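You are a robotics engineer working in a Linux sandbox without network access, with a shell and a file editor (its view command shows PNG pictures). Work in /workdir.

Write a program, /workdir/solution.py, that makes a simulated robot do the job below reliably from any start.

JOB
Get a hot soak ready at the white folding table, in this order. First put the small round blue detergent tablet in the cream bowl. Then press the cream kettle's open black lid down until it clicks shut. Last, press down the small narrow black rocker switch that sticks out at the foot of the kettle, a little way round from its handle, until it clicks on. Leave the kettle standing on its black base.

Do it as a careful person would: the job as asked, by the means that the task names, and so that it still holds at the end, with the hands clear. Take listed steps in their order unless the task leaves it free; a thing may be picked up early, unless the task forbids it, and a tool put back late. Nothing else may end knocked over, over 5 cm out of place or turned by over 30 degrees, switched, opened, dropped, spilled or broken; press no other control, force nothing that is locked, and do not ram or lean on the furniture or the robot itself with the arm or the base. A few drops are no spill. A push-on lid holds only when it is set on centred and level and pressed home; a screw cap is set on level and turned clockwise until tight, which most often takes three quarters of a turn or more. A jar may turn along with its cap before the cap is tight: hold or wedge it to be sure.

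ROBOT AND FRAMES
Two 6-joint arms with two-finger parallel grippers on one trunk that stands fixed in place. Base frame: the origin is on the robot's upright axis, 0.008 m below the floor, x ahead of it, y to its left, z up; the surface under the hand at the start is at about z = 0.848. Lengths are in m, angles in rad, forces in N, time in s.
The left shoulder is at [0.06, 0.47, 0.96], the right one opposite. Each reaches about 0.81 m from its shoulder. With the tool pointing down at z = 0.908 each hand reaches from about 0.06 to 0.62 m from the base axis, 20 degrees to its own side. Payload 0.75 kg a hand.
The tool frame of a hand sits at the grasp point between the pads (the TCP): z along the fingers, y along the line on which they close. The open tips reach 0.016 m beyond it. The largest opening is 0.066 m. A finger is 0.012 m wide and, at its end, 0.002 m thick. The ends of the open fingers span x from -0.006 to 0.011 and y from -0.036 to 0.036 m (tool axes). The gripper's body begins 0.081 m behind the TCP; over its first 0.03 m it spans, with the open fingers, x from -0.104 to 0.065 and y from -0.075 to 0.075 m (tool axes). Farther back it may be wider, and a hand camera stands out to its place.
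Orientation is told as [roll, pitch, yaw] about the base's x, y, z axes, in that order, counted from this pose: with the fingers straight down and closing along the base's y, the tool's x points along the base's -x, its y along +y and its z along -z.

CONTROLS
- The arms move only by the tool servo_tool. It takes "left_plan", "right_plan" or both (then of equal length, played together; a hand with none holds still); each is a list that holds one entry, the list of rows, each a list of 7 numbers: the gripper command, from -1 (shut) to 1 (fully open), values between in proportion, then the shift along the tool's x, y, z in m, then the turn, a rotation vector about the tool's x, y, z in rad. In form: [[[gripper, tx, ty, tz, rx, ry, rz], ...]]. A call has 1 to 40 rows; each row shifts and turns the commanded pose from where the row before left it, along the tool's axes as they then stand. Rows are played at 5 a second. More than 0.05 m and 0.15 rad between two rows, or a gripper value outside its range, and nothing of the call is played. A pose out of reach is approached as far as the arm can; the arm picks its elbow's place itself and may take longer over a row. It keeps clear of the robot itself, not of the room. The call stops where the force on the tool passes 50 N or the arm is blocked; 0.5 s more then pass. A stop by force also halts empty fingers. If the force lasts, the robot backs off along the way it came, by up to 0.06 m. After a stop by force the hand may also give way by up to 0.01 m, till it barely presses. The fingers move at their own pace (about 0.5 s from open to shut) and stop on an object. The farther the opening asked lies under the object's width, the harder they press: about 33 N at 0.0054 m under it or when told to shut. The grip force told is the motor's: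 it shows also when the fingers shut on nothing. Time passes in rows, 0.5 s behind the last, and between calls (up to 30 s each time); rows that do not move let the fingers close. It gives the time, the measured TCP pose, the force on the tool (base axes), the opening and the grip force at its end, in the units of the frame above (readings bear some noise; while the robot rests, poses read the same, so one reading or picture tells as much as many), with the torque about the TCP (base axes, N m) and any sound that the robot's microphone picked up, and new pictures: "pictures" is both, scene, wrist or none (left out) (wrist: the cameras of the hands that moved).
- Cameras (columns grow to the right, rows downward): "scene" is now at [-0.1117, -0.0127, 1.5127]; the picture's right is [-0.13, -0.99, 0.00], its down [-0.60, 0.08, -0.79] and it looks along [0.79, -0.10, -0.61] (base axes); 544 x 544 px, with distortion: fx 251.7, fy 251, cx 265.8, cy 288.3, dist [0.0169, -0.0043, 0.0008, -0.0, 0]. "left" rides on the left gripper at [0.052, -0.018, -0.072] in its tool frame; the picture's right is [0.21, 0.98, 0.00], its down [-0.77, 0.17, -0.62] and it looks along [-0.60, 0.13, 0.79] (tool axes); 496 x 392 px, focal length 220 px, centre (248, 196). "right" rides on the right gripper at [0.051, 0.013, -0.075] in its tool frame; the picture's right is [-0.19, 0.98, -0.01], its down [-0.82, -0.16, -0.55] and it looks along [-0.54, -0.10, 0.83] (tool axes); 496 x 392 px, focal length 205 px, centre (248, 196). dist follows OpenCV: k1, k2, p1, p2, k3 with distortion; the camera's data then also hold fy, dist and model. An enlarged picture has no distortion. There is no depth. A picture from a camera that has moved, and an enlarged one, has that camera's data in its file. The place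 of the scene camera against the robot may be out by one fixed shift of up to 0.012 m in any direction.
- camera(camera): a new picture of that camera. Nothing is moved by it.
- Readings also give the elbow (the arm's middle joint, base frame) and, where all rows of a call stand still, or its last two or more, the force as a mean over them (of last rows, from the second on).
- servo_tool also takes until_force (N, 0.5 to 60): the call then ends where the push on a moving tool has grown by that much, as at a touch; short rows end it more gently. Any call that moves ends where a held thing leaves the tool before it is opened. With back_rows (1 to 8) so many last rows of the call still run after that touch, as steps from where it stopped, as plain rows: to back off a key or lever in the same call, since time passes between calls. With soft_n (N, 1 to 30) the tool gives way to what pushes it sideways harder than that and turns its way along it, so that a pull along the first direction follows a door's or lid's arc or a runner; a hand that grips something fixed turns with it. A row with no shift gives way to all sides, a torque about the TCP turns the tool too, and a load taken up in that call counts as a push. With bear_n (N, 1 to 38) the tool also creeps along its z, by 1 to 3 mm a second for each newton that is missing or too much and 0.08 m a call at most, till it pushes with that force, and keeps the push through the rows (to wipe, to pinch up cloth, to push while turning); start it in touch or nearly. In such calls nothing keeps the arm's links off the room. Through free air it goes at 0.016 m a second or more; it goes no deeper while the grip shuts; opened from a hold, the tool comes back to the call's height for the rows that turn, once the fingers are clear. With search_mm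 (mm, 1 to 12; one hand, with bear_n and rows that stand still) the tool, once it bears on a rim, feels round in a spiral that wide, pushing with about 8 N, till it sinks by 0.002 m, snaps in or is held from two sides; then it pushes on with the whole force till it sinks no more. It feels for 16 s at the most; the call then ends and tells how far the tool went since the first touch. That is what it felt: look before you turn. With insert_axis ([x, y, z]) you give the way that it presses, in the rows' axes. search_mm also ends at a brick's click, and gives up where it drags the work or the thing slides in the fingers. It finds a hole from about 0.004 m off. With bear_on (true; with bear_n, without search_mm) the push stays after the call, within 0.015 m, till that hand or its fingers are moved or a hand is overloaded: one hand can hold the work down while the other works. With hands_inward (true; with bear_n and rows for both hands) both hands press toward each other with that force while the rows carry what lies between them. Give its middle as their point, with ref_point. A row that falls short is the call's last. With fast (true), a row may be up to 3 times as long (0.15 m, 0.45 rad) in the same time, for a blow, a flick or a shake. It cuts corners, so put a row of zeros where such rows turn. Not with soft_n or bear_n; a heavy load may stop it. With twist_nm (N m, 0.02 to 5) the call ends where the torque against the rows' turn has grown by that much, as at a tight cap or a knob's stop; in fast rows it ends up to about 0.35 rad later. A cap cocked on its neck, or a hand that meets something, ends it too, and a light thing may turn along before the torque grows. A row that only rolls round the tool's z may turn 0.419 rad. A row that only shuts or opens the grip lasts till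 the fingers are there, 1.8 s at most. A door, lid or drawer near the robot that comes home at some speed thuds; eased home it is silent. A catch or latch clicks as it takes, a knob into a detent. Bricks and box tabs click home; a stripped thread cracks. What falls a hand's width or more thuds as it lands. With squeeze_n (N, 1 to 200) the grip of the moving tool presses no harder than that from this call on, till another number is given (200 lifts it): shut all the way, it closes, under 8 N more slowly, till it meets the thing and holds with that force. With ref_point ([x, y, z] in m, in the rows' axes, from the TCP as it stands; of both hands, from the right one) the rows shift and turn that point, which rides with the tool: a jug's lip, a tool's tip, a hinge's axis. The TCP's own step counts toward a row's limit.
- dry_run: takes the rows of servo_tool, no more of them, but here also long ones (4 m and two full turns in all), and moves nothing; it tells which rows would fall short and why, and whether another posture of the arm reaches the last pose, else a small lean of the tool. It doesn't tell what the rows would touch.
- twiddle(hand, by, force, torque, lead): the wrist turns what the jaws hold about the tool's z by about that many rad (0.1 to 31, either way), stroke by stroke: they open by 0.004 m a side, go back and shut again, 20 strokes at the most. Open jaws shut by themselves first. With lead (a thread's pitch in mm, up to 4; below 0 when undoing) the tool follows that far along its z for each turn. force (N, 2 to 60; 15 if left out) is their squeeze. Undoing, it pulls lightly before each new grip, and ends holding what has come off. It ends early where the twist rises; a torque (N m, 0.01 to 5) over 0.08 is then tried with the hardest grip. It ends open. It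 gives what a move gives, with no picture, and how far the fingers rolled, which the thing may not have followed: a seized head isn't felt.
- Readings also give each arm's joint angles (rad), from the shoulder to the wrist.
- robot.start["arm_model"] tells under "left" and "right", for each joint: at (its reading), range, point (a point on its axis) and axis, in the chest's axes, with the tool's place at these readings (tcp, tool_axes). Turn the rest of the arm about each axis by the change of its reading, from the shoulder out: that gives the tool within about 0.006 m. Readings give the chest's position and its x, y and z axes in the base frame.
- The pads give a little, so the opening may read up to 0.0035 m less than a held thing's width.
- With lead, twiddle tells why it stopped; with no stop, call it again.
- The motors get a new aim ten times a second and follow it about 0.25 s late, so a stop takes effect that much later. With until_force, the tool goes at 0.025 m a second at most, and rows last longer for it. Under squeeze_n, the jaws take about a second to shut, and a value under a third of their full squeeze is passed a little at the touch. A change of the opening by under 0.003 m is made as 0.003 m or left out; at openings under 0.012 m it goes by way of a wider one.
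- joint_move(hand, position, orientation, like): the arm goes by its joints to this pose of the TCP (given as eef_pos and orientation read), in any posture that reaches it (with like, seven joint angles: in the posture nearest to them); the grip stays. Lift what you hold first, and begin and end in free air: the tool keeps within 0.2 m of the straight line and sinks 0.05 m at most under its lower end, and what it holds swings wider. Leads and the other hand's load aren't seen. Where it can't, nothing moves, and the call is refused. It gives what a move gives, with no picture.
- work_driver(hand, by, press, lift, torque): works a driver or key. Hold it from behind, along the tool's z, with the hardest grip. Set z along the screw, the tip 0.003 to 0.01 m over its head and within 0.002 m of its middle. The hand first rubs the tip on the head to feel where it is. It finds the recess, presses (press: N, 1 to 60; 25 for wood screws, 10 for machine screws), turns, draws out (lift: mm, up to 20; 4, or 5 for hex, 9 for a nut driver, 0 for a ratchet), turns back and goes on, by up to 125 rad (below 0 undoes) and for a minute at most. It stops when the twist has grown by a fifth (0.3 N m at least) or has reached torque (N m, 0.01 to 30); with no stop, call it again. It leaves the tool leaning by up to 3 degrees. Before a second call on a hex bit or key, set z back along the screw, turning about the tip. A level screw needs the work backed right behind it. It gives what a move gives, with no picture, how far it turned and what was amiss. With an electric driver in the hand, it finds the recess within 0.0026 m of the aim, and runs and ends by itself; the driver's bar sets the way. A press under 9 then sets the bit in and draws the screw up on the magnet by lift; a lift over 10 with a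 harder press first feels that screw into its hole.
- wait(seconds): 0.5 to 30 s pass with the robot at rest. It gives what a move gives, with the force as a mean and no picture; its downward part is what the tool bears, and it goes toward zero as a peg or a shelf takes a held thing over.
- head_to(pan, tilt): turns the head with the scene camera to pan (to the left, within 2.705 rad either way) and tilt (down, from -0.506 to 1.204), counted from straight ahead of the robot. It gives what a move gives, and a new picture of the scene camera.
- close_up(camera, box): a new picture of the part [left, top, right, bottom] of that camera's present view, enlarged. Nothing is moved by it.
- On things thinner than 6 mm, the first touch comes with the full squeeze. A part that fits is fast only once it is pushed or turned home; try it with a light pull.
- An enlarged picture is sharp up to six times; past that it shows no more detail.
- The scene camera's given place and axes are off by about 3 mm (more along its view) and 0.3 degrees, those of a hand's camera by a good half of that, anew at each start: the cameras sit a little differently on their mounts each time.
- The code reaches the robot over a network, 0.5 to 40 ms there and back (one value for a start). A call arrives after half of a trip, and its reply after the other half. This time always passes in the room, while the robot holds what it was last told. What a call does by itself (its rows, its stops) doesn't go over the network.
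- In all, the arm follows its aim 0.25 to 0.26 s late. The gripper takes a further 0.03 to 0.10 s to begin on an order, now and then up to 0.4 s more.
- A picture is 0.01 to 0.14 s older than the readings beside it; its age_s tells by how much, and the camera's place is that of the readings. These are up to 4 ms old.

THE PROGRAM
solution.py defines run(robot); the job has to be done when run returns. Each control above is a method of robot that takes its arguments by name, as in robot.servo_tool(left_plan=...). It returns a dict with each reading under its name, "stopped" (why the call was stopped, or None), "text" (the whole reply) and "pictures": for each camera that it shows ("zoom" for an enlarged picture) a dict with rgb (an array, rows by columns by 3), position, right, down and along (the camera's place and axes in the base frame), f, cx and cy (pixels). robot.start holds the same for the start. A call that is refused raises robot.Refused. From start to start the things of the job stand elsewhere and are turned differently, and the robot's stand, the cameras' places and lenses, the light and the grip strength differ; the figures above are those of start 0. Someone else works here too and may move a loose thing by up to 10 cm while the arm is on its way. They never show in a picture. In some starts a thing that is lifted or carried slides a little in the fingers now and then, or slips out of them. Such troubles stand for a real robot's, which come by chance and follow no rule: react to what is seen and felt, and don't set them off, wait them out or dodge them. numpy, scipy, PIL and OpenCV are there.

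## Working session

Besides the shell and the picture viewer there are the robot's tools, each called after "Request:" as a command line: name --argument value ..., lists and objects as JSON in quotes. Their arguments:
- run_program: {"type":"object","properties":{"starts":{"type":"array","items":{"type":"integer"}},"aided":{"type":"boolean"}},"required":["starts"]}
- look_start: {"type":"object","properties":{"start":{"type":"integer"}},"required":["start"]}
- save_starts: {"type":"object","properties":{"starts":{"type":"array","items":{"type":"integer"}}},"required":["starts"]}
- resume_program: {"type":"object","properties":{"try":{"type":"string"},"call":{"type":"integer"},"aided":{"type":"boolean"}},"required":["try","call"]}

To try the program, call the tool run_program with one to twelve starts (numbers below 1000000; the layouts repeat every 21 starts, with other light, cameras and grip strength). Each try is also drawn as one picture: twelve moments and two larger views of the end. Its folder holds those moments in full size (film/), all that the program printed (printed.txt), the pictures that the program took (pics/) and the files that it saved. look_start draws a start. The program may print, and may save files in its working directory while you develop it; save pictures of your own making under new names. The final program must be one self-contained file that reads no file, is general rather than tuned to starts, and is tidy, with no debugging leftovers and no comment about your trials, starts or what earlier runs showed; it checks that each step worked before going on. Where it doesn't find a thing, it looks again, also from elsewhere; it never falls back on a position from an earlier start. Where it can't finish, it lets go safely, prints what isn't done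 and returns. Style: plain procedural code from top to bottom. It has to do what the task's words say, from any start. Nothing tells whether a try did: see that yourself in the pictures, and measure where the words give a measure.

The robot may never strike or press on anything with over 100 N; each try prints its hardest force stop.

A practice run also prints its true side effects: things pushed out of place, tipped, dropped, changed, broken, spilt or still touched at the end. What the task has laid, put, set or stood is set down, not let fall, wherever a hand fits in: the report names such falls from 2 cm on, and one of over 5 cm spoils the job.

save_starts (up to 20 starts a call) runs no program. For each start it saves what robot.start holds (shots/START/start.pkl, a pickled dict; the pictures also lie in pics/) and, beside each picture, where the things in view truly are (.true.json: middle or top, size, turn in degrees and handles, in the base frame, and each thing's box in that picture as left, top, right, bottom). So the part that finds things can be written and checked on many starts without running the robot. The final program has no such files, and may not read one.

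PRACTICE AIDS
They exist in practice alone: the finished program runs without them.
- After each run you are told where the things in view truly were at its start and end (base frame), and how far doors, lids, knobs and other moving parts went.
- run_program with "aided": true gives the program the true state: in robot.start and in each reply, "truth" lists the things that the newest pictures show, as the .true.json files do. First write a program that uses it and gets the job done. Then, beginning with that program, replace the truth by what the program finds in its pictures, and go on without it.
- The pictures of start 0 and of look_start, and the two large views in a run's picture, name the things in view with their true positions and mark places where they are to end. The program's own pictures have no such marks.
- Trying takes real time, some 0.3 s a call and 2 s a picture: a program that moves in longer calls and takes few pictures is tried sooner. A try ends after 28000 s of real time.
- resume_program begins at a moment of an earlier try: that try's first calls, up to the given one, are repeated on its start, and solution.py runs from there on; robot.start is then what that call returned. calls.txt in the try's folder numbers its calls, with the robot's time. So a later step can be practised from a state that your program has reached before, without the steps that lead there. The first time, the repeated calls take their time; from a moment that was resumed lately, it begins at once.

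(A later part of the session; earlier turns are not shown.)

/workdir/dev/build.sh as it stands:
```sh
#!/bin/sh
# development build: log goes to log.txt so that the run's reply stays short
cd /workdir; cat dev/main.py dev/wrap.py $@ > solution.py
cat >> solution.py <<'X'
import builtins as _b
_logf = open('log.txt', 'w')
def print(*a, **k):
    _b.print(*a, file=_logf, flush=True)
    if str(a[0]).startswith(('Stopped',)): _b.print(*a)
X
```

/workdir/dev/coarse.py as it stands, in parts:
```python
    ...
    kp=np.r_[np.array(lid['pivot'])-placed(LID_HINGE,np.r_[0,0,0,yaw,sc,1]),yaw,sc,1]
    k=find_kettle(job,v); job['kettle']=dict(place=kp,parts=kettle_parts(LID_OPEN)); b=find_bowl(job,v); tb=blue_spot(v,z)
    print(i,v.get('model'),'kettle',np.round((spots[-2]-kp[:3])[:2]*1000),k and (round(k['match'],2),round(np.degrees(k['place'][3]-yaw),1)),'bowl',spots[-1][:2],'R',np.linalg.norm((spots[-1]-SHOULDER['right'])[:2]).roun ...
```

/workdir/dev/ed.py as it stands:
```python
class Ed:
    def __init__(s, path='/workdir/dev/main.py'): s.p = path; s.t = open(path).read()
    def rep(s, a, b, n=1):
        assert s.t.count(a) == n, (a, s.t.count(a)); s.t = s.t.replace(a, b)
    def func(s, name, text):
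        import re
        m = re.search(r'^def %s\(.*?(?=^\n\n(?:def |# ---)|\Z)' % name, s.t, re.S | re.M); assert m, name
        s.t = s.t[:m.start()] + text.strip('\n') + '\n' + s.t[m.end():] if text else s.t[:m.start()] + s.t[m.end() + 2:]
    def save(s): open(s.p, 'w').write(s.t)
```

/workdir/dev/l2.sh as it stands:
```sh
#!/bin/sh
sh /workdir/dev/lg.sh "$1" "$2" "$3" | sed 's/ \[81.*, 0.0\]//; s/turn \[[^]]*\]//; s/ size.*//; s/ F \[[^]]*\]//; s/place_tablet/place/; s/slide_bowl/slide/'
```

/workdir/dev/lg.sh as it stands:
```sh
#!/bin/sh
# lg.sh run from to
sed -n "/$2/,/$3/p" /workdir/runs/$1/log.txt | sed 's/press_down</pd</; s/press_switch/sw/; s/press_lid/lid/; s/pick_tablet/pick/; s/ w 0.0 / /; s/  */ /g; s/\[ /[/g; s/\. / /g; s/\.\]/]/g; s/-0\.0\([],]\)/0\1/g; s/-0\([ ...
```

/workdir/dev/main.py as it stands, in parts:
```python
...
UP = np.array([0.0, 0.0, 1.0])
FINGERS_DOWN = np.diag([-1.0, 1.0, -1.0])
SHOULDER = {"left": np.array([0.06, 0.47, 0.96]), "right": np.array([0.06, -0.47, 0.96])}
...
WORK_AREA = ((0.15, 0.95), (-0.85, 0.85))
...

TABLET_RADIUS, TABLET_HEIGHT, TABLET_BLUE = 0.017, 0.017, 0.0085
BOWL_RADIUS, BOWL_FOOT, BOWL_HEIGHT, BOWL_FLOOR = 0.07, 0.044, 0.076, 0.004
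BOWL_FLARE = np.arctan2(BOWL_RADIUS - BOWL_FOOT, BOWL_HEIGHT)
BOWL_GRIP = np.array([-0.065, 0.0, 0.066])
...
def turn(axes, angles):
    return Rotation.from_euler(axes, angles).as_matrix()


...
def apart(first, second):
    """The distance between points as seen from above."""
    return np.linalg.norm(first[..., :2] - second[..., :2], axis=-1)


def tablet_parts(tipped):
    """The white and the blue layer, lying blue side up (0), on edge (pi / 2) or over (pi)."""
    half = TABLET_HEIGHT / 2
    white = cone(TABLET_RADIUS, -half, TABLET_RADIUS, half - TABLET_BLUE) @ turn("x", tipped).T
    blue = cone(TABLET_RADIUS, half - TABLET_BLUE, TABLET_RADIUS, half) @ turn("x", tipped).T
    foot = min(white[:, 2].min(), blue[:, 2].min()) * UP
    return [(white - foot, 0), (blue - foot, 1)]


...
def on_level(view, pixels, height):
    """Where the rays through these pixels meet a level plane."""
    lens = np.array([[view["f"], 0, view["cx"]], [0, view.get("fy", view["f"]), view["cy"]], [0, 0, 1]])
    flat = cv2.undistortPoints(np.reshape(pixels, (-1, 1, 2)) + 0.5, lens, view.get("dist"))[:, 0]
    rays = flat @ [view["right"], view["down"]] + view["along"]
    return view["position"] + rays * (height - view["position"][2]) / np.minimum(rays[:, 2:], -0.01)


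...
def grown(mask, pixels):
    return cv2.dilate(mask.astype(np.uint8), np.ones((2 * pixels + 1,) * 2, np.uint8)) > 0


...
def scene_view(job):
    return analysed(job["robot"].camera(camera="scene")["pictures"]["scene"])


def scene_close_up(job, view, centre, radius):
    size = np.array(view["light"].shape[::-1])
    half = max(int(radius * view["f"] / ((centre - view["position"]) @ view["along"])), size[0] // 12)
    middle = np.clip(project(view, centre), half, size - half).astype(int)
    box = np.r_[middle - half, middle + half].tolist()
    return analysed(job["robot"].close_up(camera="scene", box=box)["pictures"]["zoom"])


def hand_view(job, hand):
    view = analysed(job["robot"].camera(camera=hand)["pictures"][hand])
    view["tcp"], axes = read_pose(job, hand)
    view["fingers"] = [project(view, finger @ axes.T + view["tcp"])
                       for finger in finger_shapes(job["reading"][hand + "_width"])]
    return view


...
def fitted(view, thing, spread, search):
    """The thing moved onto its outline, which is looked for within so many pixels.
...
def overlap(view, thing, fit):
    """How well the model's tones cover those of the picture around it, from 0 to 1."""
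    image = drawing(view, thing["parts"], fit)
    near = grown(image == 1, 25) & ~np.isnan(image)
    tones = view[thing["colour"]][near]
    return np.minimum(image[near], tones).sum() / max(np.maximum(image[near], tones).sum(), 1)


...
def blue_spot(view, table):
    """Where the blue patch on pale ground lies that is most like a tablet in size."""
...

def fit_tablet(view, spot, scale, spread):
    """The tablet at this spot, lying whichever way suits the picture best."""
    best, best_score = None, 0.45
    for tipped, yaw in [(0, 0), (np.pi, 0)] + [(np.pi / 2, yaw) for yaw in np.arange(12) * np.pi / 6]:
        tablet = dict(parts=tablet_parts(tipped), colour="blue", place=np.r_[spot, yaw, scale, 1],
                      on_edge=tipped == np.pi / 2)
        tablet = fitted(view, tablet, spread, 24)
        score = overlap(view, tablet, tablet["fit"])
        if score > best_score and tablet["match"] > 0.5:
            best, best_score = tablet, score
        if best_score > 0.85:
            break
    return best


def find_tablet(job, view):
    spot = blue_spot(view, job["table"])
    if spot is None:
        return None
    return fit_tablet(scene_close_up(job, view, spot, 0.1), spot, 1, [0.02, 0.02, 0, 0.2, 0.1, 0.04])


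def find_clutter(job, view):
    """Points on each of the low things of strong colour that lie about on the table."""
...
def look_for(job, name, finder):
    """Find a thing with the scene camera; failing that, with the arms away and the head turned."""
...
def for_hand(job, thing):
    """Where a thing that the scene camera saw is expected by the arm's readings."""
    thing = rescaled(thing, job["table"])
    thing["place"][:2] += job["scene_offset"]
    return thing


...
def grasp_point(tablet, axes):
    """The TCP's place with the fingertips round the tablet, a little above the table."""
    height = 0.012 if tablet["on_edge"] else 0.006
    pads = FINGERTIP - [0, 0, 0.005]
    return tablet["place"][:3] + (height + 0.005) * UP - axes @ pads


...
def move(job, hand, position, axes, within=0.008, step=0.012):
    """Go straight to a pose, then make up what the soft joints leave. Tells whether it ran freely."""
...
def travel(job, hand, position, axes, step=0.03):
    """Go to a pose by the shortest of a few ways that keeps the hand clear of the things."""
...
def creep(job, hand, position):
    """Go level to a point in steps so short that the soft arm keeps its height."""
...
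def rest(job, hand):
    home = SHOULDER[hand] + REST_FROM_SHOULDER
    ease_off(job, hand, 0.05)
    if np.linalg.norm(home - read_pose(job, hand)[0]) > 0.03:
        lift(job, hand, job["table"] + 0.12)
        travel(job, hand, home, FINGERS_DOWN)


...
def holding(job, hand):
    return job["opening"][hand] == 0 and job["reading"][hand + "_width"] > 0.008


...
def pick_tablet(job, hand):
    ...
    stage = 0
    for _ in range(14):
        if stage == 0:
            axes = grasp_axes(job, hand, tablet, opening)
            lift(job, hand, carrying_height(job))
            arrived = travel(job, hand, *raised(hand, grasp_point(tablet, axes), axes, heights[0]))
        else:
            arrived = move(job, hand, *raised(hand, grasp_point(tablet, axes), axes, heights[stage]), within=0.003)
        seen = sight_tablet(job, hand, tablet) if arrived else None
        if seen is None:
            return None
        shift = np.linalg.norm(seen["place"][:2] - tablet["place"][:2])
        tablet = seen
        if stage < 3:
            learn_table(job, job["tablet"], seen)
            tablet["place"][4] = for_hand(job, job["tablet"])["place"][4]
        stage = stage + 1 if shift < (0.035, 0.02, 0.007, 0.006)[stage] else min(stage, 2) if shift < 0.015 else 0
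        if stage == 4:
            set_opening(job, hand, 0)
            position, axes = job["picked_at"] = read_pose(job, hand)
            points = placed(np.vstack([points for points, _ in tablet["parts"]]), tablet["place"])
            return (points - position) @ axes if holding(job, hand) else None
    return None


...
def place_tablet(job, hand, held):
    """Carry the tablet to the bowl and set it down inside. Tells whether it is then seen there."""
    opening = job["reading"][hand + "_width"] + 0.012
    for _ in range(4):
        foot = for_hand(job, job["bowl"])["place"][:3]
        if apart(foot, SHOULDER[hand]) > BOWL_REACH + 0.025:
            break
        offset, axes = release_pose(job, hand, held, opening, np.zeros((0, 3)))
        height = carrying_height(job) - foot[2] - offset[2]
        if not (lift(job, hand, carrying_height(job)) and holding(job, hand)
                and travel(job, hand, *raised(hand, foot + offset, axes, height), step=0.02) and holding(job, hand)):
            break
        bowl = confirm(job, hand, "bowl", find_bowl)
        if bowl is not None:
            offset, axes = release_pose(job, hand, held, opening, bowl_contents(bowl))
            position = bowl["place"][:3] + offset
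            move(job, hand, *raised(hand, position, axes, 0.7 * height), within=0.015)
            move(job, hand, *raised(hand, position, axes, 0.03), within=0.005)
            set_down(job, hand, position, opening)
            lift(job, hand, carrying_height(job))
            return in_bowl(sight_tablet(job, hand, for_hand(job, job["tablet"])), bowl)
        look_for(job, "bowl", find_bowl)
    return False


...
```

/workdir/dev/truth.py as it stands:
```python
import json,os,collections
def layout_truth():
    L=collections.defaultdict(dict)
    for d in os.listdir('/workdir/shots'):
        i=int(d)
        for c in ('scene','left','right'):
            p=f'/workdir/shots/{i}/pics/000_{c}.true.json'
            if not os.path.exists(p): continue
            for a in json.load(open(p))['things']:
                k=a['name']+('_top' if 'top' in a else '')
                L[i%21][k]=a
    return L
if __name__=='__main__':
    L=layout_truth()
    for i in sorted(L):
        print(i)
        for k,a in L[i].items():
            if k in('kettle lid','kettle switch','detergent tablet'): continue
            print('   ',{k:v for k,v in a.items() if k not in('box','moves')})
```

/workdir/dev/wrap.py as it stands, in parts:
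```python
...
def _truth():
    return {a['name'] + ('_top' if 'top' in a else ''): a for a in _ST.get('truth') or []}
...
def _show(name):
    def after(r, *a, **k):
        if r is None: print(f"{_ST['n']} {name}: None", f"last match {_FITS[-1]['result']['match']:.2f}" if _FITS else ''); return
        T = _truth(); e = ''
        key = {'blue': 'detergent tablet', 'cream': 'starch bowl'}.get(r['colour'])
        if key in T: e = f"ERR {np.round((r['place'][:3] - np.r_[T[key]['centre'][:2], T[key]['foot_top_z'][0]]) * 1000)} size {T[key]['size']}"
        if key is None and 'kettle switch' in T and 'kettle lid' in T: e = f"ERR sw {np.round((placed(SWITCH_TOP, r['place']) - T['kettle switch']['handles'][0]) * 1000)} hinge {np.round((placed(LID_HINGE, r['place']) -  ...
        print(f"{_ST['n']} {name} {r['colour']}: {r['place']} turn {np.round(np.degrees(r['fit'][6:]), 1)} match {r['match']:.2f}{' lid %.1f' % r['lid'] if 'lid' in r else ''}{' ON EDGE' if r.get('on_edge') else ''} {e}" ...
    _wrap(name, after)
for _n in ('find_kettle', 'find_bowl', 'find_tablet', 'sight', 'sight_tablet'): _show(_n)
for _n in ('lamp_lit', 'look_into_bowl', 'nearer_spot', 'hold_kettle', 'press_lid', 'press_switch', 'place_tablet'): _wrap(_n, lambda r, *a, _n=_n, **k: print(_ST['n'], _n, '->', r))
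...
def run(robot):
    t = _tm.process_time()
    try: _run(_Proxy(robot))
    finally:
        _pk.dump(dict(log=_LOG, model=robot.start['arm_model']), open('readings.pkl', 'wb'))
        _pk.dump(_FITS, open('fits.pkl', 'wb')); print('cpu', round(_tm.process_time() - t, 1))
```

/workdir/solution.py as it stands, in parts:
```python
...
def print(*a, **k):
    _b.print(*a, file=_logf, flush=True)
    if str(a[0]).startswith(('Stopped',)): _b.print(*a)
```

View /workdir/dev/m.png

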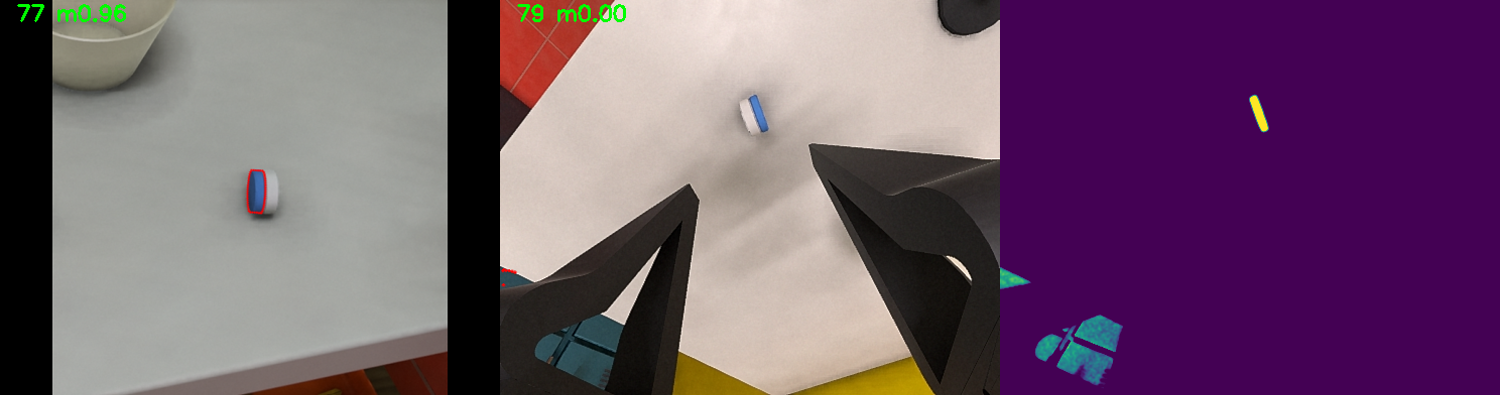

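```bash
cd /workdir && python3 - <<'E'
import sys; sys.path.insert(0,'dev')
from ed import Ed
e=Ed()
e.func('blue_spot','''
def blue_spots(view, table):
    """Where blue patches of about a tablet's size lie on pale ground, the likeliest first."""
    count, labels, stats, centres = cv2.connectedComponentsWithStats((view["blue"] > 0.3).astype(np.uint8))
    spots, scores = [], []
    for label in range(1, count):
        spot = on_level(view, centres[label], table + 0.012)[0]
        ray = spot - view["position"]
        full_area = np.pi * (TABLET_RADIUS * view["f"]) ** 2 * np.linalg.norm(ray) / (ray @ view["along"]) ** 3
        size = stats[label, cv2.CC_STAT_AREA] / full_area
        if not 0.03 < size < 3 or not all(low < at < high for at, (low, high) in zip(spot, WORK_AREA)):
            continue
        ground = view["pale"][grown(labels == label, 6) & ~grown(labels == label, 2)].mean()
        if ground > 0.35:
            spots.append(np.r_[spot[:2], table])
            scores.append(ground * min(size, 1 / size) ** 0.25)
    return [spots[index] for index in np.argsort(scores)[::-1]]
''')
e.func('fit_tablet','''
def fit_tablet(view, spot, scale, spread):
    """The tablet at this spot, lying whichever way suits the picture best, or None."""
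    best, best_score = None, 0.45
    for tipped, yaw in [(0, 0), (OVER, 0)] + [(ON_EDGE, yaw) for yaw in np.arange(12) * np.pi / 6]:
        tablet = dict(parts=tablet_parts(tipped), colour="blue", place=np.r_[spot, yaw, scale, 1], tipped=tipped)
        tablet = fitted(view, tablet, spread, 24)
        score = overlap(view, tablet, tablet["fit"])
        if score > best_score and tablet["match"] > 0.5:
            best, best_score = tablet, score
        if best_score > 0.85:
            break
    return best
''')
e.func('find_tablet','''
def find_tablet(job, view):
    for spot in blue_spots(view, job["table"])[:3]:
        tablet = fit_tablet(scene_close_up(job, view, spot, 0.1), spot, 1, [0.02, 0.02, 0, 0.2, 0.1, 0.04])
        if tablet is not None:
            return tablet
    return None
''')
e.func('sight_tablet','''
def sight_tablet(job, hand, near):
    """The tablet as the hand's own camera sees it in the neighbourhood of this point, or None."""
    view, scale = hand_view(job, hand), for_hand(job, job["tablet"])["place"][4]
    spots = [spot for spot in blue_spots(view, job["table"]) if apart(spot, near) < 0.15]
    return fit_tablet(view, spots[0], scale, [0.05, 0.05, 0.02, 0.2, 0, 0]) if spots else None
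''')
e.rep('TABLET_RADIUS, TABLET_HEIGHT, TABLET_BLUE = 0.017, 0.017, 0.0085\n','TABLET_RADIUS, TABLET_HEIGHT, TABLET_BLUE = 0.017, 0.017, 0.0085\nON_EDGE, OVER = np.pi / 2, np.pi\n')
e.rep('lying blue side up (0), on edge (pi / 2) or over (pi).','tipped by this angle from lying blue side up.')
e.rep('tablet["on_edge"]','tablet["tipped"] == ON_EDGE',2)
e.rep('sight_tablet(job, hand, tablet) if','sight_tablet(job, hand, tablet["place"]) if')
e.rep('''            tablet["place"][4] = for_hand(job, job["tablet"])["place"][4]\n''','')
e.rep('sight_tablet(job, hand, for_hand(job, job["tablet"]))','sight_tablet(job, hand, bowl["place"])',2)
e.rep('"_width"] > 0.008','"_width"] > 0.001')
e.save()
w=Ed('/workdir/dev/wrap.py'); w.rep("' ON EDGE' if r.get('on_edge') else ''","' TIPPED %.1f' % r['tipped'] if r.get('tipped') else ''"); w.save()
c=Ed('/workdir/dev/coarse.py'); c.rep('tb=blue_spot(v,z)','tb=(blue_spots(v,z)+[None])[0]'); c.save()
E
cat > dev/x_flip.py <<'E'

def _flip(job):
    look_for(job, "kettle", find_kettle); look_for(job, "bowl", find_bowl); t = look_for(job, "tablet", find_tablet)
    c = np.array(_truth()['detergent tablet']['centre']); d = turn("z", t["place"][3]) @ [0, -1, 0]
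    job["opening"]["right"] = 0
    travel(job, "right", c - 0.04 * d + 0.1 * UP, FINGERS_DOWN)
    move(job, "right", c - 0.04 * d + 0.026 * UP, FINGERS_DOWN, within=0.002)
    creep(job, "right", c + 0.02 * d + 0.027 * UP)
    rest(job, "right")
    for k in range(2):
        scene_close_up(job, scene_view(job), c, 0.1)
    print(_truth()['detergent tablet'])
    _put(job)
    raise RuntimeError("test over")
_put = put_tablet_in_bowl
put_tablet_in_bowl = _flip
E
cat > dev/x_tab.py <<'E'

def shut_lid(job): raise RuntimeError("test over")
E
sh dev/build.sh dev/x_tab.py
```

```text
(no output)
```

Request:
resume_program --try "014_start27" --call 69 --aided true

```text
start 27: the program crashed; ended at 58 s after 0 calls; force stops 0; side effects: starch bowl was pushed out of place; picture: runs/015_start27/film.png
truly, at the start (base frame, m): detergent tablet middle [0.428, -0.336, 0.85], turned -40.0 degrees; kettle lid middle [0.5, 0.078, 1.119], turned to 81.8 degrees (shut 0.0, open 82.0); kettle switch middle [0.49, 0.176, 0.88], turned to 0.0 degrees (shut 0.0, open 14.0)
truly, at the end (base frame, m): detergent tablet middle [0.429, -0.318, 0.857], turned -11.0 degrees; kettle lid middle [0.5, 0.078, 1.119], turned to 81.8 degrees (shut 0.0, open 82.0); kettle switch middle [0.49, 0.176, 0.88], turned to 0.0 degrees (shut 0.0, open 14.0)
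truly, parts that move: kettle lid turns from 0 (shut) to 82 (open) degrees: 81.8 at the start, 81.8 to 81.8 on the way, 81.8 at the end; kettle switch turns from 0 (shut) to 14 (open) degrees: 0 at the start, 0 to 0 on the way, 0 at the end
Traceback (most recent call last):
  File "solution.py", line 1135, in run
    try: _run(_Proxy(robot))
         ~~~~^^^^^^^^^^^^^^^
  File "solution.py", line 1060, in run
    job["lens"][hand] = (robot.start["pictures"][hand]["position"] - position) @ axes
                         ~~~~~~~~~~~~~~~~~~~~~~~^^^^^^
KeyError: 'left'
```

```bash
cd /workdir && d=$(ls runs | tail -1); echo $d; sh dev/l2.sh $d find_tablet cpu | awk '!/creep|pd</ || NR%4==0' | cut -c1-170; sh dev/build.sh dev/x_flip.py
```

```text
015_start27
```

Request:
resume_program --try "014_start27" --call 69 --aided true

```text
start 27: the program crashed; ended at 58 s after 0 calls; force stops 0; side effects: starch bowl was pushed out of place; picture: runs/016_start27/film.png
truly, at the start (base frame, m): detergent tablet middle [0.428, -0.336, 0.85], turned -40.0 degrees; kettle lid middle [0.5, 0.078, 1.119], turned to 81.8 degrees (shut 0.0, open 82.0); kettle switch middle [0.49, 0.176, 0.88], turned to 0.0 degrees (shut 0.0, open 14.0)
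truly, at the end (base frame, m): detergent tablet middle [0.429, -0.318, 0.857], turned -11.0 degrees; kettle lid middle [0.5, 0.078, 1.119], turned to 81.8 degrees (shut 0.0, open 82.0); kettle switch middle [0.49, 0.176, 0.88], turned to 0.0 degrees (shut 0.0, open 14.0)
truly, parts that move: kettle lid turns from 0 (shut) to 82 (open) degrees: 81.8 at the start, 81.8 to 81.8 on the way, 81.8 at the end; kettle switch turns from 0 (shut) to 14 (open) degrees: 0 at the start, 0 to 0 on the way, 0 at the end
Traceback (most recent call last):
  File "solution.py", line 1135, in run
    try: _run(_Proxy(robot))
         ~~~~^^^^^^^^^^^^^^^
  File "solution.py", line 1060, in run
    job["lens"][hand] = (robot.start["pictures"][hand]["position"] - position) @ axes
                         ~~~~~~~~~~~~~~~~~~~~~~~^^^^^^
KeyError: 'left'
```

```bash
cd /workdir && d=$(ls runs | tail -1); echo $d; sh dev/l2.sh $d find_tablet cpu | awk '!/creep|pd</ || NR%4==0' | cut -c1-170 | head -50
```

```text
016_start27
```

```bash
cd /workdir && python3 - <<'E'
import sys; sys.path.insert(0,'dev')
from ed import Ed
w=Ed('/workdir/dev/wrap.py')
w.rep("    t = _tm.process_time()\n","    t = _tm.process_time()\n    for h in SHOULDER:\n        if h not in robot.start['pictures']: robot.start['pictures'][h] = robot.camera(camera=h)['pictures'][h]\n")
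w.rep("robot.start['arm_model']","robot.start.get('arm_model')")
w.save()
E
sh dev/build.sh dev/x_tab.py
```

```text
(no output)
```

Request:
resume_program --try "014_start27" --call 69 --aided true

```text
start 27: the program ran to its end; ended at 325 s after 383 calls; force stops 0; side effects: starch bowl was pushed out of place; picture: runs/017_start27/film.png
truly, at the start (base frame, m): detergent tablet middle [0.428, -0.336, 0.85], turned -40.0 degrees; kettle lid middle [0.5, 0.078, 1.119], turned to 81.8 degrees (shut 0.0, open 82.0); kettle switch middle [0.49, 0.176, 0.88], turned to 0.0 degrees (shut 0.0, open 14.0)
truly, at the end (base frame, m): detergent tablet middle [0.429, -0.318, 0.857], turned -11.0 degrees; kettle lid middle [0.5, 0.078, 1.119], turned to 81.8 degrees (shut 0.0, open 82.0); kettle switch middle [0.49, 0.176, 0.88], turned to 0.0 degrees (shut 0.0, open 14.0)
truly, parts that move: kettle lid turns from 0 (shut) to 82 (open) degrees: 81.8 at the start, 81.8 to 81.8 on the way, 81.8 at the end; kettle switch turns from 0 (shut) to 14 (open) degrees: 0 at the start, 0 to 0 on the way, 0 at the end
Stopped: the tablet could not be brought into the bowl. Not done: put the tablet in the bowl; shut the kettle's lid; switch the kettle on
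```

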